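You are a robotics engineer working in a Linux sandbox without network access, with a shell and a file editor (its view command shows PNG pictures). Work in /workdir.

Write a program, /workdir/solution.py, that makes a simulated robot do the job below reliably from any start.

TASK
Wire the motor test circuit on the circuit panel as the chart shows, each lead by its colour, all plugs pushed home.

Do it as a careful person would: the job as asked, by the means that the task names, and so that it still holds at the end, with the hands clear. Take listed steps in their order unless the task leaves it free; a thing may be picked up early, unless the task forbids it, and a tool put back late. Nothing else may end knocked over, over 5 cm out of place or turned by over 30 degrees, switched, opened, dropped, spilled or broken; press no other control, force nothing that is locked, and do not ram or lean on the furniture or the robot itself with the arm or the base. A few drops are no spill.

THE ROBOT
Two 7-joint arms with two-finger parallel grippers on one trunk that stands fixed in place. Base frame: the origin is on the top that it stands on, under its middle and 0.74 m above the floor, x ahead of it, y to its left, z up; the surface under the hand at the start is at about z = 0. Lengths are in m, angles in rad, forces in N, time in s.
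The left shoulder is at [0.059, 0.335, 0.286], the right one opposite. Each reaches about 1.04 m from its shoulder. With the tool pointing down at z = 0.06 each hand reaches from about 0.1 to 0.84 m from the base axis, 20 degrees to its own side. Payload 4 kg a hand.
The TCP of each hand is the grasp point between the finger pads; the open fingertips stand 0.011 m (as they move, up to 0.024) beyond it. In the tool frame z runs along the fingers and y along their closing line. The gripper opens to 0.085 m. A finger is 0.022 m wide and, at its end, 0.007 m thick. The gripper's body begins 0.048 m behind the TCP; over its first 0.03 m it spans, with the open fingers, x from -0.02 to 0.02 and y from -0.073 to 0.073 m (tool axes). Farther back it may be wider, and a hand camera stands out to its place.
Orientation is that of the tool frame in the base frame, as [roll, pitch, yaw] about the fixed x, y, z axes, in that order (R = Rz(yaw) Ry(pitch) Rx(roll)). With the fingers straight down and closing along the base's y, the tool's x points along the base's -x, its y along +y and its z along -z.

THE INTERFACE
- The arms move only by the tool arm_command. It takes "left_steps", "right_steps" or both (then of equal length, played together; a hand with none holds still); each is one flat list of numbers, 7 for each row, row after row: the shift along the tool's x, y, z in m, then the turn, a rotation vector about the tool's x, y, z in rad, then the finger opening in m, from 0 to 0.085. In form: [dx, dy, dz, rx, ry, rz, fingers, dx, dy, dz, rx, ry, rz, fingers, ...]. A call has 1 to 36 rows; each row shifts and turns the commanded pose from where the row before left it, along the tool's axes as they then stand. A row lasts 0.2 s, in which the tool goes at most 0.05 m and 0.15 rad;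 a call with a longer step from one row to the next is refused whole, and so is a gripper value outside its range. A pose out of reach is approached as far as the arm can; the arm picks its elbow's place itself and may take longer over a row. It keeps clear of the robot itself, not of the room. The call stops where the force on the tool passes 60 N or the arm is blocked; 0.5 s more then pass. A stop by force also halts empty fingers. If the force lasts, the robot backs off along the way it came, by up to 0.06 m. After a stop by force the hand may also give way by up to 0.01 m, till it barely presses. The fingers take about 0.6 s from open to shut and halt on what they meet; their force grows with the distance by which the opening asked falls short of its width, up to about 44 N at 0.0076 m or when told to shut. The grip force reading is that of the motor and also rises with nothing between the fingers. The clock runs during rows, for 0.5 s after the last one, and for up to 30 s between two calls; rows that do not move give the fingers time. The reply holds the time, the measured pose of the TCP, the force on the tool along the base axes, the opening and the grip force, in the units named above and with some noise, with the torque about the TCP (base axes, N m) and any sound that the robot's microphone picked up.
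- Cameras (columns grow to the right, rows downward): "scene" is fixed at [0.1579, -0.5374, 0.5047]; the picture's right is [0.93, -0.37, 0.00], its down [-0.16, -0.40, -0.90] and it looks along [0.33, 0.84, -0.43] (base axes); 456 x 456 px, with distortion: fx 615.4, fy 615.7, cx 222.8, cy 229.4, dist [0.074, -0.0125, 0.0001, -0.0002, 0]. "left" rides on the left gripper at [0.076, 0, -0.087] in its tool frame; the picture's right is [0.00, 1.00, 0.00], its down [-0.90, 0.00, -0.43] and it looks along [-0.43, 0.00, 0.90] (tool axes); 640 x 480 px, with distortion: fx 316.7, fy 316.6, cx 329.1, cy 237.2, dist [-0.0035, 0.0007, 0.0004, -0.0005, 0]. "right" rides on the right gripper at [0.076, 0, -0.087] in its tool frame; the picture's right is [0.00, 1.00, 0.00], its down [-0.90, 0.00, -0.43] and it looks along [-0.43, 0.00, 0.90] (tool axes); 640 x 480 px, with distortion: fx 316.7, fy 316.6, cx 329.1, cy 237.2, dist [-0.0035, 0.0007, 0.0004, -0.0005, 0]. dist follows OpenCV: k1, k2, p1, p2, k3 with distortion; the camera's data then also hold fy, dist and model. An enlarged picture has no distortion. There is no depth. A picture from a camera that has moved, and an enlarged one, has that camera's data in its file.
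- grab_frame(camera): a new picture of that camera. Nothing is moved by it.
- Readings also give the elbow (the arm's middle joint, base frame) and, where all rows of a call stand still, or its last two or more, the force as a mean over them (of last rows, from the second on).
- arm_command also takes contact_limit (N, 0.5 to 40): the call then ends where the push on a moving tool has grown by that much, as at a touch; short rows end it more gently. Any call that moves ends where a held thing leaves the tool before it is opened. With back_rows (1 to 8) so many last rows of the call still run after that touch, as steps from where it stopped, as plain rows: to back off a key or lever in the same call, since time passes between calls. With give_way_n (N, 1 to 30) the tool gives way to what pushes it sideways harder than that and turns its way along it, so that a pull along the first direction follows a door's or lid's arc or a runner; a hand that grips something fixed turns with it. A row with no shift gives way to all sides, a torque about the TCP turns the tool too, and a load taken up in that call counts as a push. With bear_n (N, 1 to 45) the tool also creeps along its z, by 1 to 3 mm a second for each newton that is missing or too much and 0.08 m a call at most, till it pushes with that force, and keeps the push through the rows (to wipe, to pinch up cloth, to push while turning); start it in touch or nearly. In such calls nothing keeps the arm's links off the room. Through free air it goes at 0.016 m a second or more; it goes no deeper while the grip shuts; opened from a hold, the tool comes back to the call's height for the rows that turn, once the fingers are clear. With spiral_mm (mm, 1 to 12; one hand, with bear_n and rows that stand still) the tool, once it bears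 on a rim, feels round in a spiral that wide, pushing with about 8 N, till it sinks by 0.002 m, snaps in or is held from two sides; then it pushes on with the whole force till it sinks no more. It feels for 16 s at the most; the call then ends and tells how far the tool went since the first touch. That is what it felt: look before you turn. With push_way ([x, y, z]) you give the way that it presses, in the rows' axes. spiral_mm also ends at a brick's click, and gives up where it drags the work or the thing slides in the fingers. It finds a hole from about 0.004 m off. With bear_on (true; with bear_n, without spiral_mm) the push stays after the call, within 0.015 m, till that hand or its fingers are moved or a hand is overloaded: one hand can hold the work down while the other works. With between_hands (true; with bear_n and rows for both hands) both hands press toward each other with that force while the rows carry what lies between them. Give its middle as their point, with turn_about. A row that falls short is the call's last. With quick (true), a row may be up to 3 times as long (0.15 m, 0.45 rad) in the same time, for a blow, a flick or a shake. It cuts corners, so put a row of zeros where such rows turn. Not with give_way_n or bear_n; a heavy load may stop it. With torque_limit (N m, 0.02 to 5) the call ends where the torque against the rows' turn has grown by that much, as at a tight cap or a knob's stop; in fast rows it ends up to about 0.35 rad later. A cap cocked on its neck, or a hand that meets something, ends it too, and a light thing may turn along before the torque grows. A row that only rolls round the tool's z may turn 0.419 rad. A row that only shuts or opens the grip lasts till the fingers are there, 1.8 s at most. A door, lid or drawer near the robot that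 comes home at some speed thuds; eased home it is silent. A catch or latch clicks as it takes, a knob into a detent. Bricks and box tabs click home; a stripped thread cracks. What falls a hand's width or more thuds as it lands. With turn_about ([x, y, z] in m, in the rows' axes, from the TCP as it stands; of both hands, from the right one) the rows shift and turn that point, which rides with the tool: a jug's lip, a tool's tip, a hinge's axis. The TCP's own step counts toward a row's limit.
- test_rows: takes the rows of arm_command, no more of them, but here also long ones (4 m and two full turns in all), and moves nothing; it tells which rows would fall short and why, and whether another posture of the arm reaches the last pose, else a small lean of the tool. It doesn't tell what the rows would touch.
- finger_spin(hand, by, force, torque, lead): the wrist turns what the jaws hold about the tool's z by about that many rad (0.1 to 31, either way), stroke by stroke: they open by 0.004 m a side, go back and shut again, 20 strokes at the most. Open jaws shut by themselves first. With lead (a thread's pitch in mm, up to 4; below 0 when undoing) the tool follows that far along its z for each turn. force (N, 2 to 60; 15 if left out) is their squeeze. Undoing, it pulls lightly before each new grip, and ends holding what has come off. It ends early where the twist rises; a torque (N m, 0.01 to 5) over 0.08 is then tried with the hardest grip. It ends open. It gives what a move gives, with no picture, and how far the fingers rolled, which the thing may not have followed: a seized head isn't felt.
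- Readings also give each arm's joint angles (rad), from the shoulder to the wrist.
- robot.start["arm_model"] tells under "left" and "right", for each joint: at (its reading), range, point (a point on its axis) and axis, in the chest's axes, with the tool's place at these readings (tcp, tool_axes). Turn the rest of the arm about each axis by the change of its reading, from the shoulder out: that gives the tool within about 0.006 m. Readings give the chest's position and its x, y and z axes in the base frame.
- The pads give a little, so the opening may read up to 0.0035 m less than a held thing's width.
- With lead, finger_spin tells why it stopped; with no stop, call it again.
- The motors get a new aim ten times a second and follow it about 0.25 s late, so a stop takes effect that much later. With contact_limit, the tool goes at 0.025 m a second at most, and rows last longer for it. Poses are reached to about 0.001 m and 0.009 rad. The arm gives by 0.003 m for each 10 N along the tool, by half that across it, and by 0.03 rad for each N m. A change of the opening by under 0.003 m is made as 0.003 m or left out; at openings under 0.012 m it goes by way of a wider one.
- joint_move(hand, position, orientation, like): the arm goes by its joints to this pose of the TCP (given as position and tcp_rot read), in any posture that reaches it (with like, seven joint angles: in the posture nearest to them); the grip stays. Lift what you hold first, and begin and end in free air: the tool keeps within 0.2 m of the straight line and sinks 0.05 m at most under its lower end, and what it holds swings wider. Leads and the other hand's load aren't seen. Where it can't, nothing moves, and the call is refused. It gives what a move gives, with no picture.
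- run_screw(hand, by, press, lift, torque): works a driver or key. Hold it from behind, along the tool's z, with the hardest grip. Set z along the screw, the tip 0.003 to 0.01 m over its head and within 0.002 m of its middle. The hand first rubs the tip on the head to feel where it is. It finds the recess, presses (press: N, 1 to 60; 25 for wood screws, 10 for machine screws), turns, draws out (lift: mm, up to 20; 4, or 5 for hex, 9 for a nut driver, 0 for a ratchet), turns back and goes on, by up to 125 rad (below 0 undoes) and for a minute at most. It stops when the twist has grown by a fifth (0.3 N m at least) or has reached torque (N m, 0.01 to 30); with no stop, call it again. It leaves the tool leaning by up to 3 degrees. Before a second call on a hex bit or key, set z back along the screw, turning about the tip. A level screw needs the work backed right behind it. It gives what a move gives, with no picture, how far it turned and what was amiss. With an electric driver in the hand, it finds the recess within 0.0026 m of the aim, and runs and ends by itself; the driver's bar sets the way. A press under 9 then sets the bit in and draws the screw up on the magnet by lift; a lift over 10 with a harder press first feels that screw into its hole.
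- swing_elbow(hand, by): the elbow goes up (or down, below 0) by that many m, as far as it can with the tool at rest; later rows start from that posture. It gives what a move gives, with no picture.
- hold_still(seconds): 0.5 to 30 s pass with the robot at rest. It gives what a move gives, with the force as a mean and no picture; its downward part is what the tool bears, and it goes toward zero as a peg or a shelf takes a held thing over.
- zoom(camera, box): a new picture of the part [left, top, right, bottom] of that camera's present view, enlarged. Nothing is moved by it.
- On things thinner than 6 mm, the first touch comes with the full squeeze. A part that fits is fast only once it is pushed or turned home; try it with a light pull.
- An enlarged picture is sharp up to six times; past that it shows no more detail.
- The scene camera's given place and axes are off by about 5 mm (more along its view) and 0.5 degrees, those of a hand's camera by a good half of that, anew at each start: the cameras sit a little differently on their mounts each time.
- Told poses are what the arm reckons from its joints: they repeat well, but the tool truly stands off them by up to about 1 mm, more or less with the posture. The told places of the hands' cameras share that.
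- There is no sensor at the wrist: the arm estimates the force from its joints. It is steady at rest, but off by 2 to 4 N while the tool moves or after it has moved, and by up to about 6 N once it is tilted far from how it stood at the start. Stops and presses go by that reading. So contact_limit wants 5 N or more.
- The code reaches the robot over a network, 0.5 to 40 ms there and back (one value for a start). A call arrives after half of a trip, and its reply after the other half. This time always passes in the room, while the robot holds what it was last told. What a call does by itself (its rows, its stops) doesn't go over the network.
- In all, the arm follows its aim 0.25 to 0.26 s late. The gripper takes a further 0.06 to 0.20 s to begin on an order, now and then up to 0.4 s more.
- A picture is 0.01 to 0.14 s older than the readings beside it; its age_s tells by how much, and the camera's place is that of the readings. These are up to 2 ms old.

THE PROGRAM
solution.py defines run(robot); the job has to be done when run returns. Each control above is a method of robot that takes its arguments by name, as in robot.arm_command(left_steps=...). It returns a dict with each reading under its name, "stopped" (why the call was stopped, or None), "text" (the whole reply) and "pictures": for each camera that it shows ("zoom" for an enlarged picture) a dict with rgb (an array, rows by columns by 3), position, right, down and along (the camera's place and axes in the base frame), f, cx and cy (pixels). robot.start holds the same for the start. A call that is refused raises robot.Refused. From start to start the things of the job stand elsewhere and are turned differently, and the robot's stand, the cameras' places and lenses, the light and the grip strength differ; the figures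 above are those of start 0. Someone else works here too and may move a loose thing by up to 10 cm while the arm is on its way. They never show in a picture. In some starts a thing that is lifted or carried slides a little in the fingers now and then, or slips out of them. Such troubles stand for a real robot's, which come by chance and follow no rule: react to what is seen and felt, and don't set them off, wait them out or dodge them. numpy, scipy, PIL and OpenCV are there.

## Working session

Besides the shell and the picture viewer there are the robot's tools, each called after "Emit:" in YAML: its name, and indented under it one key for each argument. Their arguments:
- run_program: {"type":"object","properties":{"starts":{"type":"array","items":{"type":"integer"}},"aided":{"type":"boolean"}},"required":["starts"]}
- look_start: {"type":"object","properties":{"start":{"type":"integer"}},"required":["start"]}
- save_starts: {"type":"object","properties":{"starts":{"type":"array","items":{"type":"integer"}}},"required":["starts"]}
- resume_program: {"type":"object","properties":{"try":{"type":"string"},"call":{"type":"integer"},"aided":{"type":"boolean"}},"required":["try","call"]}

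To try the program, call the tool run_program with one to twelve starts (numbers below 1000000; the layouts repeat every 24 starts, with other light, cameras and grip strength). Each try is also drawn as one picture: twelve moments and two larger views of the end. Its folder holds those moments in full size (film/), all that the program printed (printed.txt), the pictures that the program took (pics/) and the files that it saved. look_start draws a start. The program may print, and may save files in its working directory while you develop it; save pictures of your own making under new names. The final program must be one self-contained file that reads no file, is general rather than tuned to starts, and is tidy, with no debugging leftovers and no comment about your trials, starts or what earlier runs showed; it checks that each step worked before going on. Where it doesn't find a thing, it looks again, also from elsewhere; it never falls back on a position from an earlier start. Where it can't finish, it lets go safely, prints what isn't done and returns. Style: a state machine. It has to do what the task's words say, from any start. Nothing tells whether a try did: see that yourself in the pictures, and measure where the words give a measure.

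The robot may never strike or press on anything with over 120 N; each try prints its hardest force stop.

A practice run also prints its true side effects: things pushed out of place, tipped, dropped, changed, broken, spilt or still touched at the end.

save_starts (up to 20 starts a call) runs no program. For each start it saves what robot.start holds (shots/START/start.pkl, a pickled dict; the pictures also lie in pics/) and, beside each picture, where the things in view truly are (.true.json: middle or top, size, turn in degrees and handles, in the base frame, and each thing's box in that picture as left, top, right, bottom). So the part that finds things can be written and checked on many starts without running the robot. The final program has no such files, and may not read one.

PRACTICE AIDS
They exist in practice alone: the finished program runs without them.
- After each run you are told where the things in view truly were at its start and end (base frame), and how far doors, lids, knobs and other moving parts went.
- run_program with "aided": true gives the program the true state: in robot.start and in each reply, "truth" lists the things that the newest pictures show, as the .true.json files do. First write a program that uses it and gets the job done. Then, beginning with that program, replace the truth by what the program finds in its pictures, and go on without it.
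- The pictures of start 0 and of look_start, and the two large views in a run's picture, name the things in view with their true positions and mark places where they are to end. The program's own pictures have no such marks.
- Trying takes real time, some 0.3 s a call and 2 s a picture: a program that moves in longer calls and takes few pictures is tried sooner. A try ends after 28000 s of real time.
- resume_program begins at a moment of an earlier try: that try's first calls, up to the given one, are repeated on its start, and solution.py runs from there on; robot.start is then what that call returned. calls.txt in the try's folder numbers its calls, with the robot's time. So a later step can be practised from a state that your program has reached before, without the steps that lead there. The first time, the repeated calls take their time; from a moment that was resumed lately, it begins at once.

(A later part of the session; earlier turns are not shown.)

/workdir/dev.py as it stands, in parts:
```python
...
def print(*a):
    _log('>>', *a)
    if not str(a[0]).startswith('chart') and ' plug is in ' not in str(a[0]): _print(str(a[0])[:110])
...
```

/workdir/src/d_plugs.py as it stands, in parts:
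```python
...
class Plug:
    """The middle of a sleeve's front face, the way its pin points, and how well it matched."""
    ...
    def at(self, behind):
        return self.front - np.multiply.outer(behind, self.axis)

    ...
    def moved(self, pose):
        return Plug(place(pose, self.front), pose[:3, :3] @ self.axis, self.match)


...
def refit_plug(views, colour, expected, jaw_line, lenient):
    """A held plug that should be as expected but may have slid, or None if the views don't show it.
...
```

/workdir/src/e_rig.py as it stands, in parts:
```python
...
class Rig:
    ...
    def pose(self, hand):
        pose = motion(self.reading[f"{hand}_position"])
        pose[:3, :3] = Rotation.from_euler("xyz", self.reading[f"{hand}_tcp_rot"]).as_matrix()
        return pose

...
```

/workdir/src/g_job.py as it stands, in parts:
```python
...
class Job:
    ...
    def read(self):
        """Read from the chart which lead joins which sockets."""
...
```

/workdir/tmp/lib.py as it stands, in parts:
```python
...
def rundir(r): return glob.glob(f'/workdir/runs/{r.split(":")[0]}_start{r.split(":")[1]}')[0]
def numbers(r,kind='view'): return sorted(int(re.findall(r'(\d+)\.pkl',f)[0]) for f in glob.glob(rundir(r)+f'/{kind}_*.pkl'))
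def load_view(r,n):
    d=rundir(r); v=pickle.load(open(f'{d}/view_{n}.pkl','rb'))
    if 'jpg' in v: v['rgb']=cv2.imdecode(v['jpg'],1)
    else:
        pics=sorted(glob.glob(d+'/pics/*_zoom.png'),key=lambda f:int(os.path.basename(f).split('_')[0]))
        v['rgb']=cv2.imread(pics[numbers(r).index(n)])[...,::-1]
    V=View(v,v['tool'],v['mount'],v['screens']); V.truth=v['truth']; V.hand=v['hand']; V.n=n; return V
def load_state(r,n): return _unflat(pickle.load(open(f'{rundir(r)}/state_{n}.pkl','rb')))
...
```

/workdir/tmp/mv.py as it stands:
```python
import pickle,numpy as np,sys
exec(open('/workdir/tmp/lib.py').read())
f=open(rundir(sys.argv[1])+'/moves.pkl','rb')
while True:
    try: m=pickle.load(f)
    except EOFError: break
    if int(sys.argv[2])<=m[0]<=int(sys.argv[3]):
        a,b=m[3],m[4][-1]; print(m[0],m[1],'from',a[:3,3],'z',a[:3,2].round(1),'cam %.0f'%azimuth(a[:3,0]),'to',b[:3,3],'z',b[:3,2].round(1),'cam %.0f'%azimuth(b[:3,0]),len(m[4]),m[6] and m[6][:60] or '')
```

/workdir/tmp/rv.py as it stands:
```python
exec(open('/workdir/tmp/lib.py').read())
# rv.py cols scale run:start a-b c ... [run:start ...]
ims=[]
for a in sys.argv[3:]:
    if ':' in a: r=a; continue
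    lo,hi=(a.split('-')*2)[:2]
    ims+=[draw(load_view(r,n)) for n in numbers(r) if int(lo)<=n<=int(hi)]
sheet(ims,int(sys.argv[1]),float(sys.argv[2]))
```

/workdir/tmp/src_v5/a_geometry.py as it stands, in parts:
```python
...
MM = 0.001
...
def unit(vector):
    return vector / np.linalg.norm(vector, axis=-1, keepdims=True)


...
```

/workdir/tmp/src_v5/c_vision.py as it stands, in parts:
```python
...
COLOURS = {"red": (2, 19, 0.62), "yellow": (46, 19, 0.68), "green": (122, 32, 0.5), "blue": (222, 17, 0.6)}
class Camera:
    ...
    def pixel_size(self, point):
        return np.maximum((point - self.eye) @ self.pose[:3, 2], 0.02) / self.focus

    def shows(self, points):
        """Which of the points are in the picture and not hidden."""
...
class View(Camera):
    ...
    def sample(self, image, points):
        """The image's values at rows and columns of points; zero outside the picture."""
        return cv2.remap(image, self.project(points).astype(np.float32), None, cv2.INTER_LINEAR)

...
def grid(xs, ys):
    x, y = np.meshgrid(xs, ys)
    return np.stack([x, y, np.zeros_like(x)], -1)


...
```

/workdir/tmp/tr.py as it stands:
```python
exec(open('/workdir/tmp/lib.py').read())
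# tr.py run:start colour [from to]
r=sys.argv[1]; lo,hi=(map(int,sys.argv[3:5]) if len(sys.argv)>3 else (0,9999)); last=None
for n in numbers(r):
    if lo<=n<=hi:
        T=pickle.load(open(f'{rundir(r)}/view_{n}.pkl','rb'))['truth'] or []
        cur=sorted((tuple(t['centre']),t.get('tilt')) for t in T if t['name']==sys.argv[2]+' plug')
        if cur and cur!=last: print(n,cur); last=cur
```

View /workdir/runs/027_start35/film.png

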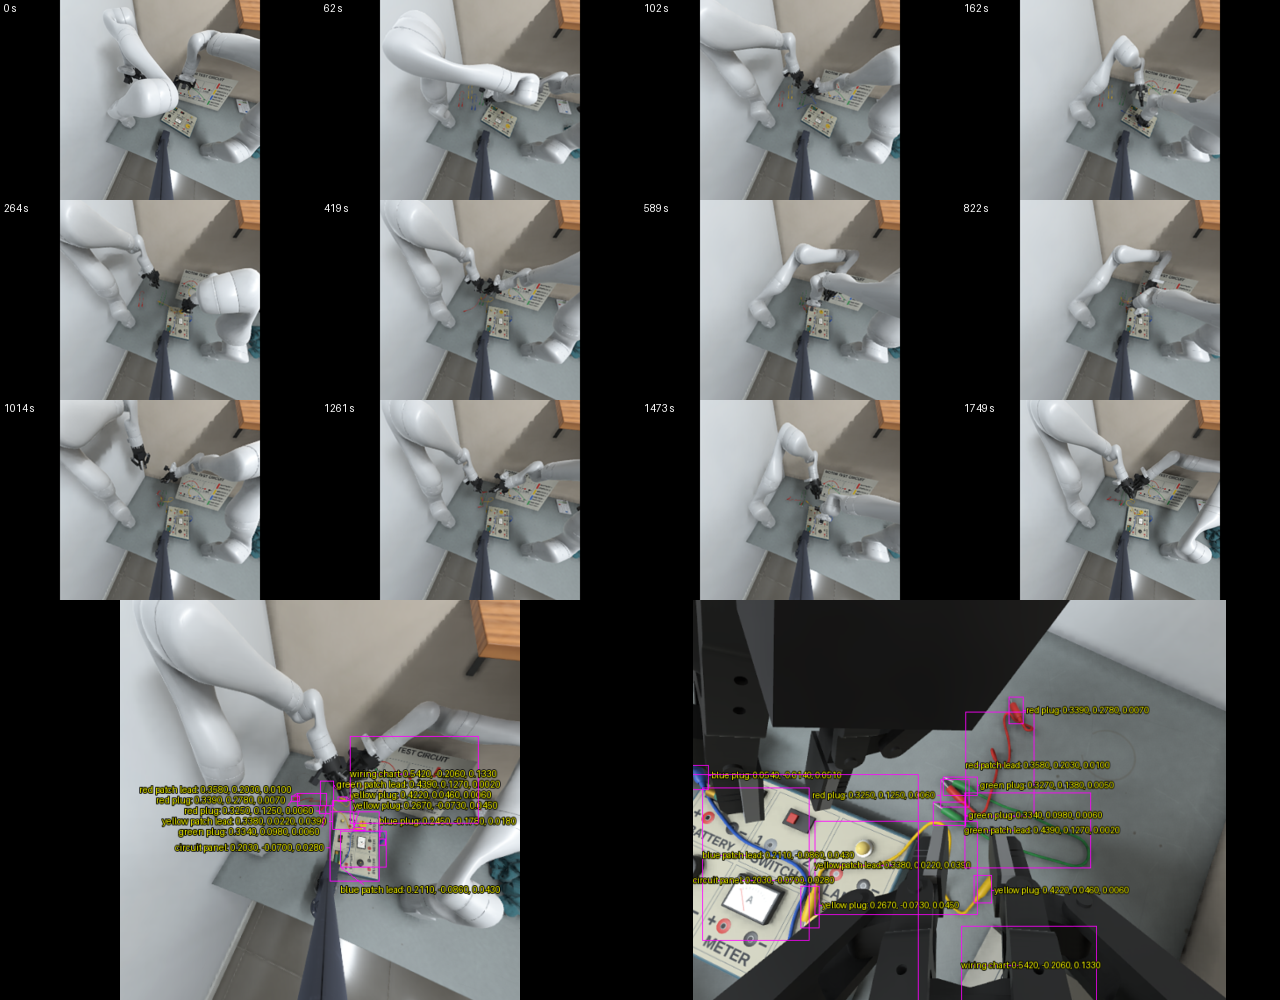

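```bash
cd /workdir; export OMP_NUM_THREADS=1 OPENBLAS_NUM_THREADS=1; awk '/^INSERT #44/,/^APPROACH #126/' runs/027_start35/log.txt | grep -v "changed.*\[\]$" | cut -c1-210; python tmp/mv.py 027:35 44 125; python tmp/tr.py 027:35 blue 40 130; python tmp/rv.py 4 0.5 027:35 44-125
```

```text
INSERT #44 t=102
   panel [225.8 -79. ] -102.9
   held [ 2.9 37. ] ang 2 moved [-0.2 -0.4] 13 m 0.65 w 10.8 err [1.8 0.  1. ] tilt 77/1
   probe 0.1 0.7 16.7
   probe 1.4 0.7 16.5
   probe -1.9 0.0 16.5
   probe -0.2 -1.5 16.5
   probe -1.0 1.2 16.5
   probe 0.7 0.8 16.3
   probe 0.7 -1.5 16.5
   probe -2.6 -0.0 16.5
   probe 2.9 -0.4 16.4
   feel False cam -28
   panel [225.7 -78.8] -102.9
   held [ 3.2 36.9] ang 7 moved [ 0.3 -0.1] 5 m 0.71 w 10.8 err [ 0.2 -0.3  1.1] tilt 85/15
   panel [226. -79.] -102.9
   held [ 3.3 37. ] ang 8 moved [0.1 0.1] 0 m 0.68 w 10.8 err [ 1.1 -0.6  0.9] tilt 90/9
   stroke
   probe -0.6 0.4 16.9
   probe 1.4 0.4 17.0
   probe -1.6 -0.7 16.3
   probe -0.5 -0.5 16.9
   probe -1.1 2.0 16.8
   probe 0.4 1.7 17.1
   probe -0.2 -0.4 17.1
   probe -2.7 0.2 13.0
   feel True cam -28
   home False n4 [-1.6  1.2  9.6] F [3.8 0.9 2. ]
  #117 arm_command: stopped in row 32 (right hand): the held thing left the tool []
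>> insert: the right hand did not arrive (stopped in row 32 (right hand): the held thing left the tool; the commanded pose is now the measured one)
RECOVER #117 t=210
WATCH #119 t=212
   part l14/17
   panel? [226. -79.] -102.9
   yellow SWITCH 1 [0.362 0.241 0.006] az -159 el 0 m 0.62 ('left', 1, 0, 0, 0, 0.007) True {'r': 2, 'y': 2, 'g': 2, 'b': 0}
APPROACH #126 t=221
INSERT #444 t=706
   panel? [226. -79.] -102.9
   panel? [226. -79.] -102.9
   part r29/35
   part r5/6
   panel? [226. -79.] -102.9
   panel? [226. -79.] -102.9
   panel? [226. -79.] -102.9
   part l18/38
   panel? [226. -79.] -102.9
   panel? [226. -79.] -102.9
   panel? [226. -79.] -102.9
   part r28/35
   part r5/7
   panel? [226. -79.] -102.9
   panel? [226. -79.] -102.9
   panel? [226. -79.] -102.9
   panel? [226. -79.] -102.9
   panel? [226. -79.] -102.9
   panel? [226. -79.] -102.9
   panel? [226. -79.] -102.9
   panel? [226. -79.] -102.9
   panel? [226. -79.] -102.9
   panel? [226. -79.] -102.9
   panel? [226. -79.] -102.9
   panel? [226. -79.] -102.9
   cpu 27
>> insert: the red plug did not go into BATTERY +
RECOVER #513 t=829
   panel? [226. -79.] -102.9
   panel? [226. -79.] -102.9
LAY_DOWN #519 t=833
   make room left
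   part r13/16
WATCH #527 t=863
   panel? [226. -79.] -102.9
   red BATTERY + [0.354 0.189 0.006] az 85 el -11 m 0.63 ('left', 1, 0, 0, 0, 0.007) True {'r': 2, 'y': 1, 'g': 2, 'b': 0}
APPROACH #536 t=869
   make room right
   [0.331 0.077 0.006] az -43 el 0 m 0.55 err [-0.7  0.7 -0.5] tilt 0/90
PICK #542 t=889
   w 11.2
HAND_OVER #546 t=898
   meet [0.36  0.143 0.189] (0, 20)
   held [-3.8 21.1] ang 79 moved [-0.2 -0. ] 1 m 0.71 w 10.8 err [ 0.5 -0.6  0.4] tilt 26/65
INSERT #556 t=916
   panel? [226. -79.] -102.9
   panel? [226. -79.] -102.9
   panel? [226. -79.] -102.9
   panel? [226. -79.] -102.9
   panel? [226. -79.] -102.9
   panel? [226. -79.] -102.9
   panel? [226. -79.] -102.9
   panel? [226. -79.] -102.9
   panel? [226. -79.] -102.9
   panel? [226. -79.] -102.9
   panel? [226. -79.] -102.9
   panel? [226. -79.] -102.9
   panel? [226. -79.] -102.9
   panel? [226. -79.] -102.9
   panel? [226. -79.] -102.9
   panel? [226. -79.] -102.9
   panel? [226. -79.] -102.9
   panel? [226. -79.] -102.9
   panel? [226. -79.] -102.9
   panel? [226. -79.] -102.9
   cpu 25
>> insert: the red plug did not go into BATTERY +
RECOVER #616 t=973
   panel? [226. -79.] -102.9
   panel? [226. -79.] -102.9
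LAY_DOWN #623 t=980
   make room left
   part r17/18
WATCH #631 t=1009
   part l21/27
   panel? [226. -79.] -102.9
   red BATTERY + [0.437 0.207 0.006] az 152 el -15 m 0.62 ('left', 1, 10, 0, 0, 0.007) True {'r': 2, 'y': 1, 'g': 2, 'b': 0}
APPROACH #638 t=1018
   [0.437 0.207 0.006] az 152 el -15 m 0.62 err [-0.1 -0.4  1. ] tilt 15/77
PICK #640 t=1027
   w 0.0
SHOVE #643 t=1034
>> shove: the fingers did not shut on the red plug alone
RECOVER #646 t=1038
WATCH #649 t=1041
   part l20/23
   panel? [226. -79.] -102.9
   red BATTERY + [0.363 0.18  0.006] az -107 el 0 m 0.67 ('left', 1, 0, 0, 0, 0.007) True {'r': 2, 'y': 1, 'g': 2, 'b': 0}
APPROACH #658 t=1049
   [0.363 0.18  0.006] az -107 el 0 m 0.62 err [ 0.3  0.1 -0.5] tilt 0/90
PICK #660 t=1058
   w 10.8
HAND_OVER #664 t=1067
   meet [0.36  0.146 0.188] (0, 20)
   held [-5.9 21.4] ang 90 moved [-1.7  0.1] 0 m 0.68 w 10.8 err [ 0.8 -0.5  1.1] tilt 25/66
INSERT #674 t=1084
   panel? [226. -79.] -102.9
   panel? [226. -79.] -102.9
   panel? [226. -79.] -102.9
   panel? [226. -79.] -102.9
   panel? [226. -79.] -102.9
   panel? [226. -79.] -102.9
   panel? [226. -79.] -102.9
   panel? [226. -79.] -102.9
   panel? [226. -79.] -102.9
   panel? [226. -79.] -102.9
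   panel? [226. -79.] -102.9
   panel? [226. -79.] -102.9
   panel? [226. -79.] -102.9
   panel? [226. -79.] -102.9
   panel? [226. -79.] -102.9
   panel? [226. -79.] -102.9
   panel? [226. -79.] -102.9
   panel? [226. -79.] -102.9
   panel? [226. -79.] -102.9
   panel? [226. -79.] -102.9
   cpu 26
>> insert: the red plug did not go into BATTERY +
RECOVER #734 t=1144
   panel? [226. -79.] -102.9
   panel? [226. -79.] -102.9
LAY_DOWN #740 t=1148
WATCH #744 t=1165
   no view left
   panel? [226. -79.] -102.9
   red BATTERY + [0.289 0.144 0.009] az -180 el 0 m 0.59 ('left', 1, 20, 0, 0, 0.007) True {'r': 2, 'y': 1, 'g': 2, 'b': 0}
APPROACH #749 t=1178
   [0.288 0.143 0.012] az 180 el 4 m 0.52 err [ 0.3 -0.6  5.2] tilt 4/90
PICK #752 t=1191
   w 9.6
HAND_OVER #756 t=1200
   meet [0.36 0.14 0.19] (0, 10)
  #759 arm_command: stopped in row 7 (left hand): the held thing left the tool;  ['heard: thud']
>> hand_over: the right hand did not arrive (stopped in row 7 (left hand): the held thing left the tool; the commanded pose is now the measured one)
RECOVER #759 t=1211
WATCH #764 t=1218
   panel? [226. -79.] -102.9
   red BATTERY + [0.288 0.092 0.006] az 139 el 0 m 0.35 ('left', 1, 0, 0, 0, 0.007) True {'r': 2, 'y': 1, 'g': 1, 'b': 0}
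APPROACH #768 t=1222
   make room right
   [0.288 0.091 0.006] az 138 el 0 m 0.55 err [ 0.1 -0.4 -0.5] tilt 0/90
PICK #772 t=1239
   w 10.8
HAND_OVER #777 t=1249
   meet [0.36  0.147 0.189] (0, 20)
   held [-4.6 22.7] ang 90 moved [-0.1 -0.1] 0 m 0.52 w 10.8 err [ 0.4 -0.4  0. ] tilt 25/65
INSERT #788 t=1272
   panel? [226. -79.] -102.9
   panel? [226. -79.] -102.9
   panel? [226. -79.] -102.9
   panel? [226. -79.] -102.9
   panel? [226. -79.] -102.9
   panel? [226. -79.] -102.9
   panel? [226. -79.] -102.9
   panel? [226. -79.] -102.9
   panel? [226. -79.] -102.9
   panel? [226. -79.] -102.9
   panel? [226. -79.] -102.9
   panel? [226. -79.] -102.9
   panel? [226. -79.] -102.9
   panel? [226. -79.] -102.9
   panel? [226. -79.] -102.9
   panel? [226. -79.] -102.9
   panel? [226. -79.] -102.9
   panel? [226. -79.] -102.9
   panel? [226. -79.] -102.9
   panel? [226. -79.] -102.9
   cpu 26
>> insert: the red plug did not go into BATTERY +
RECOVER #848 t=1327
   panel? [226. -79.] -102.9
   panel? [226. -79.] -102.9
LAY_DOWN #854 t=1334
   make room left
WATCH #861 t=1365
   panel? [226. -79.] -102.9
   yellow SWITCH 1 [0.411 0.15  0.008] az 25 el -4 m 0.53 ('left', 1, 0, 0, 0, 0.007) True {'r': 2, 'y': 1, 'g': 2, 'b': 0}
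APPROACH #868 t=1371
   [0.41  0.15  0.008] az 26 el -5 m 0.51 err [-0.3 -0.4 -0.3] tilt 5/86
PICK #870 t=1379
   w 10.8
HAND_OVER #874 t=1388
   meet [0.36  0.145 0.186] (0, 20)
   held [-4.5 18.8] ang 91 moved [-0.6 -0.5] 0 m 0.71 w 10.8 err [ 0.4 -0.9  0.9] tilt 25/66
INSERT #884 t=1401
   panel? [226. -79.] -102.9
   panel? [226. -79.] -102.9
   panel? [226. -79.] -102.9
   panel? [226. -79.] -102.9
   panel? [226. -79.] -102.9
   panel? [226. -79.] -102.9
   panel? [226. -79.] -102.9
   panel? [226. -79.] -102.9
   panel? [226. -79.] -102.9
   panel? [226. -79.] -102.9
   panel? [226. -79.] -102.9
   panel? [226. -79.] -102.9
   panel? [226. -79.] -102.9
   panel? [226. -79.] -102.9
   panel? [226. -79.] -102.9
   panel? [226. -79.] -102.9
   panel? [226. -79.] -102.9
   panel? [226. -79.] -102.9
   panel? [226. -79.] -102.9
   panel? [226. -79.] -102.9
   cpu 24
>> insert: the yellow plug did not go into SWITCH 1
RECOVER #944 t=1487
   panel? [226. -79.] -102.9
   panel? [226. -79.] -102.9
LAY_DOWN #950 t=1491
WATCH #955 t=1506
   part l7/12
   panel? [226. -79.] -102.9
   yellow SWITCH 1 [0.427 0.061 0.006] az -11 el 0 m 0.59 ('left', 1, 0, 0, 0, 0.007) True {'r': 2, 'y': 2, 'g': 2, 'b': 0}
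APPROACH #960 t=1514
   make room right
   [0.427 0.061 0.006] az -11 el 0 m 0.58 err [-1.1 -0.3 -0.5] tilt 0/90
PICK #963 t=1523
   w 10.8
HAND_OVER #967 t=1533
   meet [0.36  0.145 0.186] (0, 20)
   part r10/27
   part r3/17
   held [-4.6 19.9] ang 91 moved [-0.6  0.6] 1 m 0.60 w 10.8 err [ 1.  -1.8  0.2] tilt 24/65
INSERT #978 t=1552
   panel? [226. -79.] -102.9
   panel? [226. -79.] -102.9
   panel? [226. -79.] -102.9
   panel? [226. -79.] -102.9
   panel? [226. -79.] -102.9
   panel? [226. -79.] -102.9
   panel? [226. -79.] -102.9
   panel? [226. -79.] -102.9
   panel? [226. -79.] -102.9
   panel? [226. -79.] -102.9
   panel? [226. -79.] -102.9
   panel? [226. -79.] -102.9
   panel? [226. -79.] -102.9
   panel? [226. -79.] -102.9
   panel? [226. -79.] -102.9
   panel? [226. -79.] -102.9
   panel? [226. -79.] -102.9
   panel? [226. -79.] -102.9
   panel? [226. -79.] -102.9
   panel? [226. -79.] -102.9
   cpu 24
>> insert: the yellow plug did not go into SWITCH 1
RECOVER #1038 t=1604
   panel? [226. -79.] -102.9
   panel? [226. -79.] -102.9
LAY_DOWN #1044 t=1608
   make room left
  #1046 arm_command: stopped in row 14 (right hand): the force on the tool change []
WATCH #1048 t=1621
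   part l17/27
   panel? [226. -79.] -102.9
   yellow SWITCH 1 [0.395 0.111 0.006] az -62 el 0 m 0.51 ('left', 1, 0, 0, 0, 0.007) True {'r': 2, 'y': 1, 'g': 2, 'b': 0}
   cpu 10
APPROACH #1055 t=1634
   make room right
   [0.394 0.112 0.006] az -63 el 0 m 0.47 err [-0.4  1.3 -0.5] tilt 0/88
PICK #1058 t=1650
   w 10.8
HAND_OVER #1062 t=1659
   meet [0.36  0.146 0.188] (0, 20)
   held [-3.3 22.1] ang 87 moved [0.6 0.4] 3 m 0.68 w 10.8 err [ 0.7 -0.9  0.1] tilt 28/63
INSERT #1071 t=1675
   panel? [226. -79.] -102.9
   panel? [226. -79.] -102.9
   panel? [226. -79.] -102.9
   panel? [226. -79.] -102.9
   panel? [226. -79.] -102.9
   panel? [226. -79.] -102.9
   panel? [226. -79.] -102.9
   panel? [226. -79.] -102.9
   panel? [226. -79.] -102.9
   panel? [226. -79.] -102.9
   panel? [226. -79.] -102.9
   panel? [226. -79.] -102.9
   panel? [226. -79.] -102.9
   panel? [226. -79.] -102.9
   panel? [226. -79.] -102.9
   panel? [226. -79.] -102.9
   panel? [226. -79.] -102.9
   panel? [226. -79.] -102.9
   panel? [226. -79.] -102.9
   panel? [226. -79.] -102.9
   cpu 25
>> insert: the yellow plug did not go into SWITCH 1
LAY_DOWN #1133 t=1731
>> not done: red plug in BATTERY +, red plug in SWITCH 2, yellow plug in SWITCH 1, yellow plug in METER +, green plug in BATTERY -, green plug in MOTOR -, blue plug in METER -, blue plug in MOTOR +
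44 left from [0.36  0.143 0.189] z [-0.  -0.3 -1. ] cam 90 to [0.36  0.162 0.257] z [-0.  -0.3 -1. ] cam 90 5 
45 right from [0.36  0.103 0.192] z [ 0.   0.8 -0.7] cam 90 to [ 0.168 -0.085  0.152] z [-0.2  0.1 -1. ] cam -28 33 
47 left from [0.36  0.162 0.257] z [-0.  -0.3 -1. ] cam 90 to [ 0.268 -0.006  0.197] z [-0.5 -0.6 -0.6] cam 137 10 
51 right from [ 0.168 -0.085  0.153] z [-0.2  0.1 -1. ] cam -28 to [ 0.161 -0.081  0.097] z [-0.  0. -1.] cam -28 5 
53 right from [ 0.161 -0.082  0.098] z [-0.  0. -1.] cam -28 to [ 0.161 -0.081  0.088] z [-0.  0. -1.] cam -28 6 stopped in row 5 (right hand): the force on the tool changed
56 right from [ 0.163 -0.082  0.097] z [-0.  0. -1.] cam -28 to [ 0.162 -0.082  0.088] z [-0.  0. -1.] cam -28 6 stopped in row 5 (right hand): the force on the tool changed
58 right from [ 0.16  -0.081  0.097] z [-0.  0. -1.] cam -28 to [ 0.16  -0.081  0.088] z [-0.  0. -1.] cam -28 6 stopped in row 4 (right hand): the force on the tool changed
60 right from [ 0.16  -0.082  0.097] z [-0.  0. -1.] cam -28 to [ 0.16  -0.082  0.088] z [-0.  0. -1.] cam -28 6 stopped in row 5 (right hand): the force on the tool changed
62 right from [ 0.161 -0.08   0.097] z [-0.  0. -1.] cam -28 to [ 0.161 -0.08   0.088] z [-0.  0. -1.] cam -28 6 stopped in row 5 (right hand): the force on the tool changed
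64 right from [ 0.162 -0.081  0.097] z [-0.  0. -1.] cam -28 to [ 0.162 -0.081  0.088] z [-0.  0. -1.] cam -28 6 stopped in row 4 (right hand): the force on the tool changed
66 right from [ 0.162 -0.082  0.097] z [-0.  0. -1.] cam -28 to [ 0.161 -0.083  0.088] z [-0.  0. -1.] cam -28 6 stopped in row 5 (right hand): the force on the tool changed
69 right from [ 0.159 -0.08   0.097] z [-0.  0. -1.] cam -28 to [ 0.159 -0.08   0.088] z [-0.  0. -1.] cam -28 6 stopped in row 5 (right hand): the force on the tool changed
72 right from [ 0.163 -0.082  0.097] z [-0.  0. -1.] cam -28 to [ 0.163 -0.082  0.088] z [-0.  0. -1.] cam -28 6 stopped in row 5 (right hand): the force on the tool changed
73 right from [ 0.163 -0.083  0.093] z [-0.  0. -1.] cam -28 to [ 0.163 -0.083  0.164] z [-0.  0. -1.] cam -28 11 
74 right from [ 0.163 -0.083  0.163] z [-0.  0. -1.] cam -28 to [ 0.162 -0.081  0.152] z [-0.  0. -1.] cam -58 6 
79 right from [ 0.162 -0.08   0.153] z [-0.  0. -1.] cam -58 to [ 0.164 -0.082  0.152] z [-0.1  0.1 -1. ] cam -28 6 
81 left from [ 0.286 -0.009  0.178] z [-0.6 -0.6 -0.5] cam 135 to [ 0.291 -0.052  0.194] z [-0.8 -0.4 -0.5] cam 104 8 
85 right from [ 0.164 -0.083  0.151] z [-0.1  0.1 -1. ] cam -28 to [ 0.169 -0.085  0.1  ] z [-0.1  0.1 -1. ] cam -28 5 
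86 right from [ 0.17  -0.085  0.1  ] z [-0.1  0.1 -1. ] cam -28 to [ 0.143 -0.071  0.094] z [-0.1  0.1 -1. ] cam -28 16 
90 right from [ 0.164 -0.083  0.097] z [-0.1  0.1 -1. ] cam -28 to [ 0.164 -0.083  0.088] z [-0.1  0.1 -1. ] cam -28 6 stopped in row 5 (right hand): the force on the tool changed
93 right from [ 0.165 -0.083  0.097] z [-0.1  0.1 -1. ] cam -28 to [ 0.165 -0.083  0.088] z [-0.1  0.1 -1. ] cam -28 6 stopped in row 4 (right hand): the force on the tool changed
95 right from [ 0.163 -0.082  0.097] z [-0.1  0.1 -1. ] cam -28 to [ 0.163 -0.082  0.088] z [-0.1  0.1 -1. ] cam -28 6 stopped in row 6 (right hand): the force on the tool changed
97 right from [ 0.163 -0.083  0.097] z [-0.1  0.1 -1. ] cam -28 to [ 0.163 -0.083  0.088] z [-0.1  0.1 -1. ] cam -28 6 stopped in row 5 (right hand): the force on the tool changed
100 right from [ 0.164 -0.082  0.098] z [-0.1  0.1 -1. ] cam -28 to [ 0.164 -0.081  0.088] z [-0.1  0.1 -1. ] cam -28 6 stopped in row 5 (right hand): the force on the tool changed
103 right from [ 0.165 -0.082  0.096] z [-0.1  0.1 -1. ] cam -28 to [ 0.165 -0.082  0.088] z [-0.1  0.1 -1. ] cam -28 6 stopped in row 5 (right hand): the force on the tool changed
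106 right from [ 0.165 -0.085  0.096] z [-0.1  0.1 -1. ] cam -28 to [ 0.164 -0.084  0.088] z [-0.1  0.1 -1. ] cam -28 6 stopped in row 5 (right hand): the force on the tool changed
109 right from [ 0.162 -0.081  0.096] z [-0.1  0.1 -1. ] cam -28 to [ 0.162 -0.082  0.088] z [-0.1  0.1 -1. ] cam -28 6 
115 right from [ 0.164 -0.082  0.087] z [-0.1  0.1 -1. ] cam -28 to [ 0.164 -0.082  0.157] z [-0.1  0.1 -1. ] cam -28 11 
117 right from [ 0.164 -0.081  0.157] z [-0.1  0.1 -1. ] cam -29 to [ 0.161 -0.082  0.152] z [ 0.1  0.  -1. ] cam -178 31 stopped in row 32 (right hand): the held thing left the tool
120 left from [ 0.291 -0.052  0.193] z [-0.8 -0.4 -0.5] cam 105 to [0.344 0.235 0.333] z [-0.1 -0.2 -1. ] cam 14 14 
122 right from [ 0.162 -0.081  0.155] z [ 0.1  0.  -1. ] cam -178 to [0.337 0.048 0.22 ] z [ 0.   0.6 -0.8] cam 88 16 
46 [((0.162, -0.083, 0.125), 1), ((0.269, 0.1, 0.014), 58)]
75 [((0.162, -0.081, 0.124), 15), ((0.265, 0.095, 0.015), 56)]
80 [((0.161, -0.082, 0.123), 9), ((0.265, 0.095, 0.015), 56)]
123 [((0.053, -0.012, 0.051), 93), ((0.245, -0.176, 0.019), 45)]
```

View /workdir/tmp/a.png

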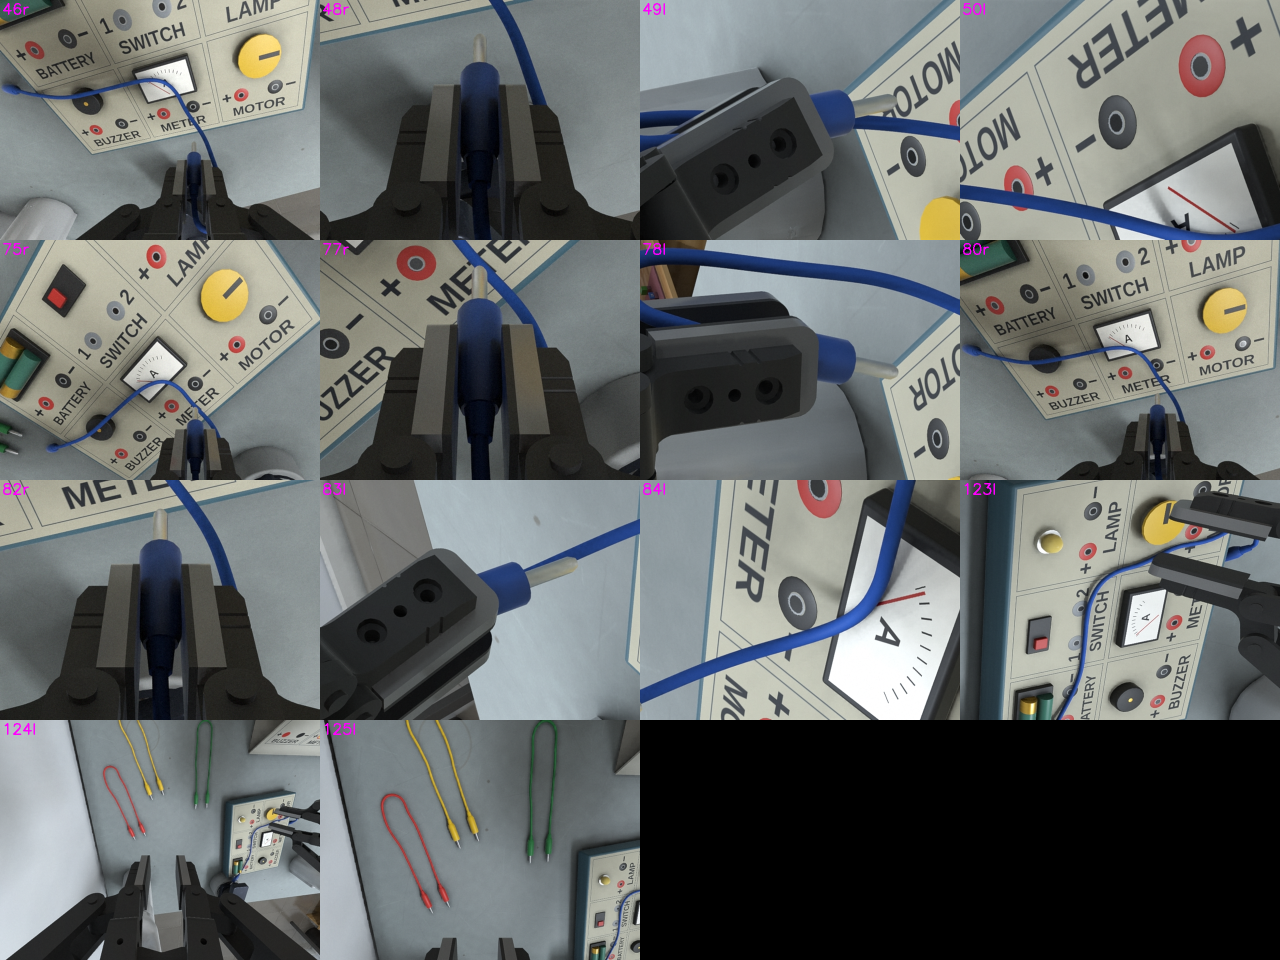

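```bash
cd /workdir; export OMP_NUM_THREADS=1 OPENBLAS_NUM_THREADS=1; python - <<'E'
exec(open('/workdir/tmp/lib.py').read())
v=load_view('027:35',78); print([t for t in v.truth if t['name']=='blue plug'][0]); print([t for t in v.truth if 'panel' in t['name']])
E
sed -n 1,66p src/c_vision.py; grep -n "^def " src/c_vision.py; sed -n '/^def search_panel/,/^def calibrate/p' src/c_vision.py
```

```text
{'name': 'blue plug', 'centre': [0.265, 0.095, 0.015], 'size': [0.011, 0.011, 0.051], 'yaw': 129.0, 'tilt': 56, 'foot_top_z': [-0.006, 0.036]}
[{'name': 'circuit panel', 'centre': [0.225, -0.079, 0.028], 'size': [0.272, 0.198, 0.056], 'yaw': -103.0, 'tilt': 0, 'foot_top_z': [0.0, 0.056]}]
# ---------------------------------------------------------------- pictures

# Hue, half the range of hue, and saturation of each lead.
COLOURS = {"red": (2, 19, 0.62), "yellow": (46, 19, 0.68), "green": (122, 32, 0.5), "blue": (222, 17, 0.6)}


class Camera:
    """A camera at one place, and the boxes that hide things from it."""

    def __init__(self, pose, screens, focus=317.0, middle=(329, 237), size=(640, 480)):
        self.pose, self.screens = pose, screens
        self.focus, self.middle, self.size = focus, np.array(middle), np.array(size)

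    @property
    def eye(self):
        return self.pose[:3, 3]

    def project(self, points):
        seen = (points - self.eye) @ self.pose[:3, :3]
        return self.middle + self.focus * seen[..., :2] / np.maximum(seen[..., 2:], MM)

    def at_height(self, pixels, height):
        flat = (pixels - self.middle) / self.focus
        ray = np.concatenate([flat, np.ones_like(flat[..., :1])], -1) @ self.pose[:3, :3].T
        return self.eye + ray * (height - self.eye[2]) / np.minimum(ray[..., 2:], -0.01)

    def pixel_size(self, point):
        return np.maximum((point - self.eye) @ self.pose[:3, 2], 0.02) / self.focus

    def shows(self, points):
        """Which of the points are in the picture and not hidden."""
        pixels = self.project(points)
        seen = ((pixels > 1) & (pixels < self.size - 2)).all(-1)
        for pose, boxes in self.screens:
            eye = place(inverse(pose), self.eye)
            rays = place(inverse(pose), points) - eye + 1e-9
            for low, high in boxes - eye:
                if (low > 0).any() or (high < 0).any():
                    a, b = low / rays, high / rays
                    enter, leave = np.minimum(a, b).max(-1), np.maximum(a, b).min(-1)
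                    seen &= (enter > leave) | (enter > 1) | (leave < 0)
        return seen


class View(Camera):
    """A picture from the camera that sits at mount on a tool."""

    def __init__(self, picture, tool, mount, screens):
        self.rgb, self.tool = picture["rgb"].astype(np.float32), tool
        super().__init__(tool @ mount, screens, picture["f"], (picture["cx"], picture["cy"]),
                         self.rgb.shape[1::-1])
        self.whiteness = self.rgb.min(-1)
        self.tints = {}

    def sample(self, image, points):
        """The image's values at rows and columns of points; zero outside the picture."""
        return cv2.remap(image, self.project(points).astype(np.float32), None, cv2.INTER_LINEAR)

    def in_sight(self, depth=0.2):
        """For each pixel, whether it sees as far as this depth, or down to the table."""
        pixels = np.stack(np.meshgrid(*(np.arange(2, n, 5.0) for n in self.size)), -1)
        flat = (pixels - self.middle) / self.focus
        rays = np.concatenate([flat, np.ones_like(flat[..., :1])], -1) @ self.pose[:3, :3].T
        points = self.eye + rays * np.minimum(depth, self.eye[2] / np.maximum(-rays[..., 2:], 0.01))
        return cv2.resize(self.shows(points).astype(np.float32), tuple(self.size))

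91:def grid(xs, ys):
96:def peak(image, allowed=True):
107:def find_wall(views, facings, offsets, span, least):
172:def drawing_marks(middle, scale):
190:def find_discs(view, face, middles, radius, reach=0.005):
212:def fit_pose(view, pose, points, pixels, least=3):
231:def turned(pose, degrees):
235:def search_panel(view, near=None):
244:def panel_collars(view, pose):
253:def label_points(pose, middle, margin=0):
258:def photograph_labels(views, pose):
268:def find_labels(view, pose, patches, reach=24):
283:def locate_panel(view, last, labels):
300:def search_chart(view):
311:def read_chart(view, chart):
337:def calibrate(sightings, panel):
def search_panel(view, near=None):
    """The panel's rough pose from anywhere on the table or from near a pose, or None."""
    if near is None:
        _, near = PANEL_PATTERN.search(view, turned(on_table(0.3, 0.05, -np.pi / 2), range(-60, 61, 5)),
                                       (0.4, 0.33))
    match, pose = PANEL_PATTERN.search(view, turned(near, np.arange(-3, 3.1, 1)), 0.021)
    return pose if match > 0.4 else None


def panel_collars(view, pose):
    return find_discs(view, pose, SOCKET_POINTS, COLLAR)


LABEL_POINTS = np.array([(x + shift, y, FACE) for x in PART_PLACES[:3, 0] for y in (0.012, -0.080)
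                         for shift in (-0.014, 0, 0.014)])
LABEL_STEP = 0.5 * MM


def label_points(pose, middle, margin=0):
    """A grid over a piece of a name on the panel, wider by a margin of so many steps."""
    return place(pose, middle + LABEL_STEP * grid(*(np.arange(-n - margin, n + margin + 1) for n in (18, 12))))


def photograph_labels(views, pose):
    """Pieces of the names on the panel, each from the view that shows it best."""
    patches = []
    for middle in LABEL_POINTS:
        points = label_points(pose, middle)
        view = min(views, key=lambda each: each.pixel_size(place(pose, middle)).item() - each.shows(points).mean())
        patches.append(view.sample(view.whiteness, points))
    return patches


def find_labels(view, pose, patches, reach=24):
    """Where those pieces are in the picture, within so many steps of their places; NaN if unsure."""
    found = np.full((len(LABEL_POINTS), 2), np.nan)
    for index, (middle, patch) in enumerate(zip(LABEL_POINTS, patches)):
        if not view.shows(place(pose, middle)[None])[0]:
            continue
        blur = 0.5 * view.pixel_size(place(pose, middle)).item() / LABEL_STEP
        match = cv2.matchTemplate(view.sample(view.whiteness, label_points(pose, middle, reach)),
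                                  cv2.GaussianBlur(patch, (0, 0), blur), cv2.TM_CCOEFF_NORMED)
        if match[1:-1, 1:-1].max() > 0.8:
            spot = middle + LABEL_STEP * (peak(match) - (reach, reach, 0))
            found[index] = view.project(place(pose, spot))
    return found


def locate_panel(view, last, labels):
    """The panel's exact pose from its sockets and their names, or None.

    It is looked for where it was last, then round about there, then anywhere.
    """
    for search in (lambda: last, lambda: PANEL_PATTERN.search(view, turned(last, range(-24, 25, 3)), 0.075)[1],
                   lambda: search_panel(view)):
        if (pose := search()) is None:
            break
        rough = fit_pose(view, pose, LABEL_POINTS, find_labels(view, pose, labels))
        pose = pose if rough is None else rough
        pixels = np.vstack([panel_collars(view, pose), find_labels(view, pose, labels, 4)])
        if (pose := fit_pose(view, pose, np.vstack([SOCKET_POINTS, LABEL_POINTS]), pixels)) is not None:
            return pose
    return None


def search_chart(view):
    """The chart's rough pose, or None."""
    poses = [on_table(0, 0, np.radians(yaw)) @ motion((0, offset, 0))
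             for yaw in range(-110, -69, 5) for offset in np.arange(0.34, 0.66, 0.012)]
    _, near = CHART_PATTERN.search(view, poses, (0.45, 0.003))
    poses = [pose @ motion((0, offset, 0)) for pose in turned(near, np.arange(-4, 4.1, 1))
             for offset in np.arange(-0.012, 0.0121, 0.003)]
    match, pose = CHART_PATTERN.search(view, poses, (0.021, 0.003))
    return pose if match > 0.35 else None


def read_chart(view, chart):
    """For each lead's colour the names of its two sockets, or None.

    A socket in use is drawn as a dot of the lead's colour with a light ring round it.
    """
    face = chart @ CHART_FACE
    circle = np.array([heading(a) for a in range(0, 360, 15)])
    spots = grid(*[np.arange(-0.005, 0.0051, 0.0005)] * 2).reshape(-1, 1, 3)
    tints = {colour: view.tint(colour) for colour in COLOURS}
    wiring = {colour: [] for colour in COLOURS}
    for name, dot in zip(SOCKETS, DOT_POINTS):
        if not view.shows(place(face, dot + 0.007 * circle)).all():
            return None
        core, ring, rim, card = (view.sample(view.whiteness, place(face, dot + spots + radius * circle))
                                 for radius in (0.003, 0.0054, 0.0071, 0.0095))
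        best = (card - rim - core).mean(1).argmax()
        if np.median(ring[best] - core[best]) > 0.2 * np.median(card[best]):
            inside = place(face, dot + spots[best] + 0.002 * circle)[None]
            amounts = {colour: view.sample(tint, inside).mean() for colour, tint in tints.items()}
            colour = max(amounts, key=amounts.get)
            if amounts[colour] < 0.4:
                return None
            wiring[colour].append(name)
    return wiring if all(len(ends) == 2 for ends in wiring.values()) else None


def calibrate(sightings, panel):
```

```bash
cd /workdir; export OMP_NUM_THREADS=1 OPENBLAS_NUM_THREADS=1; cat > tmp/t50.py <<'E'
exec(open('/workdir/tmp/lib.py').read())
# dataset of first held-plug measurements in insert states
out=[]
for r in sys.argv[2:]:
    S=numbers(r,'state'); V=numbers(r); meta={k:pickle.load(open(f'{rundir(r)}/view_{k}.pkl','rb')) for k in V}
    for n,m in zip(S,S[1:]):
        s=load_state(r,n)
        if s['state'] not in('insert',): continue
        j=s['job']; h=j['holder']; ks=[k for k in V if n<k<=m]
        for a,b in zip(ks,ks[1:]):
            if b==a+1 and meta[a]['hand']==h and meta[b]['hand']!=h and meta[a]['f']>900:
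                vs=[load_view(r,a),load_view(r,b)]; pose=vs[0].tool; ex=j['held'].moved(pose); c=j['errand'].colour
                T=[t for v in vs for t in v.truth or [] if t['name']==c+' plug']
                if not T: break
                t=min(T,key=lambda t:np.linalg.norm(ex.at(0.0095)-t['centre']))
                p=refit_plug(vs,c,ex,pose[:3,1],False)
                if p: out.append((r,a,b,c,ex.__dict__,p.__dict__,t))
                if r!='027:35' or n!=44: break
pickle.dump(out,open(sys.argv[1],'wb')); print(len(out))
E
(python tmp/t50.py tmp/h1.pkl 027:35 027:28 027:29 027:39 027:40 027:43 024:37 024:47 026:47 & python tmp/t50.py tmp/h2.pkl 021:12 021:13 021:16 021:17 021:18 021:20 021:21 021:22 021:23; wait)
```

```text
73
63
```

```bash
cd /workdir; export OMP_NUM_THREADS=1 OPENBLAS_NUM_THREADS=1; cat > tmp/t51.py <<'E'
exec(open('/workdir/tmp/lib.py').read())
D=pickle.load(open('tmp/h1.pkl','rb'))+pickle.load(open('tmp/h2.pkl','rb'))
TURNS=np.arange(-24,24.1,1)
def pin_energy(view,plug,jaw):
    axes=Rotation.from_rotvec(np.radians(TURNS)[:,None]*jaw).apply(plug.axis)
    sides=unit(np.cross(axes,plug.front-view.eye))
    along,aside=np.arange(4,14.1,0.4)*MM,np.arange(-3.2,3.3,0.2)*MM
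    pts=plug.front+along[None,:,None,None]*axes[:,None,None]+aside[None,None,:,None]*sides[:,None,None]
    flat=pts.reshape(-1,len(aside),3)
    size=view.pixel_size(plug.front).item()
    grey=view.sample(cv2.GaussianBlur(view.whiteness,(0,0),0.15*MM/size),flat).reshape(pts.shape[:3])
    tint=np.max([view.tint(c) for c in COLOURS],axis=0)
    w=1-np.clip(3*view.sample(cv2.dilate(tint,np.ones((5,5))),flat).reshape(pts.shape[:3]),0,1)
    slope=np.tanh(np.diff(grey,axis=2)/12)*np.minimum(w[...,1:],w[...,:-1])
    return np.square(slope.mean(1)).sum(1), axes
if __name__=='__main__':
  res=[];ims=[]
  for r,a,b,c,ex,p,t in D:
    ex,p=Plug(**ex),Plug(**p); v=load_view(r,b); jaw=load_view(r,a).tool[:3,1]
    E,axes=pin_energy(v,p,jaw); k=E.argmax()
    tilt=lambda ax: np.degrees(np.arccos(min(-ax[2],1)))
    vis=v.shows(p.at(np.array([-0.004,-0.014]))).all()
    res.append((tilt(p.axis)-t['tilt'],tilt(axes[k])-t['tilt'],t['tilt'],E[k],E[k]/np.median(E),vis,TURNS[k]))
    if abs(res[-1][0])>4 or abs(res[-1][1])>3: print(r,b,c,np.array(res[-1]).round(1))
  res=np.array(res); pickle.dump(res,open('tmp/h_res.pkl','wb'))
  print(np.percentile(abs(res[:,0]),[50,75,90,97]),np.percentile(abs(res[:,1]),[50,75,90,97])); print(np.percentile(res[:,3],[3,10,50,90]),np.percentile(res[:,4],[3,10,50,90]))
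E
python tmp/t51.py
```

```text
027:35 49 blue [ 11.8  21.8   1.    4.6   2.5   1.  -10. ]
027:28 244 red [ 0.8 12.7  3.   1.1  1.6  1.  12. ]
027:28 282 red [-2.8 12.8  3.   2.2  3.7  1.  16. ]
027:29 359 green [-4.1 -0.1  5.   2.7  2.7  1.   4. ]
027:39 131 blue [-4.   4.1  5.   0.2  2.2  1.  10. ]
027:39 245 red [1.3 7.3 2.  1.7 2.7 1.  6. ]
027:43 360 yellow [-4.1 -0.1  5.   2.5  8.5  1.   4. ]
024:37 121 yellow [-0.1  7.2  2.   1.9  1.1  0.  11. ]
024:37 239 red [ 6.9  0.   1.   1.7  2.8  1.  -7. ]
024:47 312 red [ 0.8 24.8  2.   1.8  1.6  1.  24. ]
026:47 585 green [-3.8  3.2  4.   3.8  5.4  1.   7. ]
026:47 663 blue [  2.3  22.3   2.    3.9   4.6   1.  -20. ]
026:47 756 red [ 0.7 24.7  2.   1.5  1.9  1.  24. ]
026:47 835 yellow [ 1.2 21.1  2.   2.2  2.1  1.  20. ]
021:13 226 red [0.3 3.2 1.  1.3 1.5 1.  5. ]
021:16 47 yellow [ -2.   20.2   3.    3.7   3.9   1.  -23. ]
021:16 152 blue [ -1.   22.5   3.    0.    nan   0.  -24. ]
021:17 179 red [2.  4.9 2.  1.4 2.5 1.  3. ]
021:18 48 blue [-1.3  4.2  2.   0.9  1.5  1.   6. ]
021:18 120 red [ -1.1  21.8   3.    4.6   4.3   1.  -23. ]
021:21 249 red [2.1 6.1 2.  0.6 1.5 1.  4. ]
021:22 276 red [-4.6  0.4  6.   1.2  5.9  1.   5. ]
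[1.162 1.988 3.462 4.069] [ 0.6    1.217  4.549 21.834]
[0.217 0.633 1.676 3.765] [nan nan nan nan]/workdir/tmp/t51.py:23: RuntimeWarning: invalid value encountered in scalar divide
  res.append((tilt(p.axis)-t['tilt'],tilt(axes[k])-t['tilt'],t['tilt'],E[k],E[k]/np.median(E),vis,TURNS[k]))
```

```bash
cd /workdir; export OMP_NUM_THREADS=1 OPENBLAS_NUM_THREADS=1; cat > tmp/t52.py <<'E'
exec(open('/workdir/tmp/lib.py').read())
D=pickle.load(open('tmp/h1.pkl','rb'))+pickle.load(open('tmp/h2.pkl','rb'))
res=pickle.load(open('tmp/h_res.pkl','rb')); ims=[]
for i,((r,a,b,c,ex,p,t),e) in enumerate(zip(D,res)):
    if abs(e[1])>4 or i%22==1 or r=='027:35' and i<3:
        p=Plug(**p); v=load_view(r,b); side=unit(np.cross(p.axis,p.front-v.eye))
        g=grid(np.arange(-8,22,0.16)*MM,np.arange(-10,10,0.16)*MM); pts=p.front+g[...,:1]*p.axis+g[...,1:2]*side
        im=np.ascontiguousarray(v.sample(v.rgb,pts)[...,::-1].astype(np.uint8)); cv2.putText(im,'%d: %.0f %.0f'%(i,e[0],e[1]),(2,12),0,0.45,(255,0,255),1); ims.append(im)
while len(ims)%6: ims.append(ims[0]*0)
cv2.imwrite('tmp/a.png',np.vstack([np.hstack(ims[i:i+6]) for i in range(0,len(ims),6)]))
E
python tmp/t52.py
```

```text
(no output)
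```

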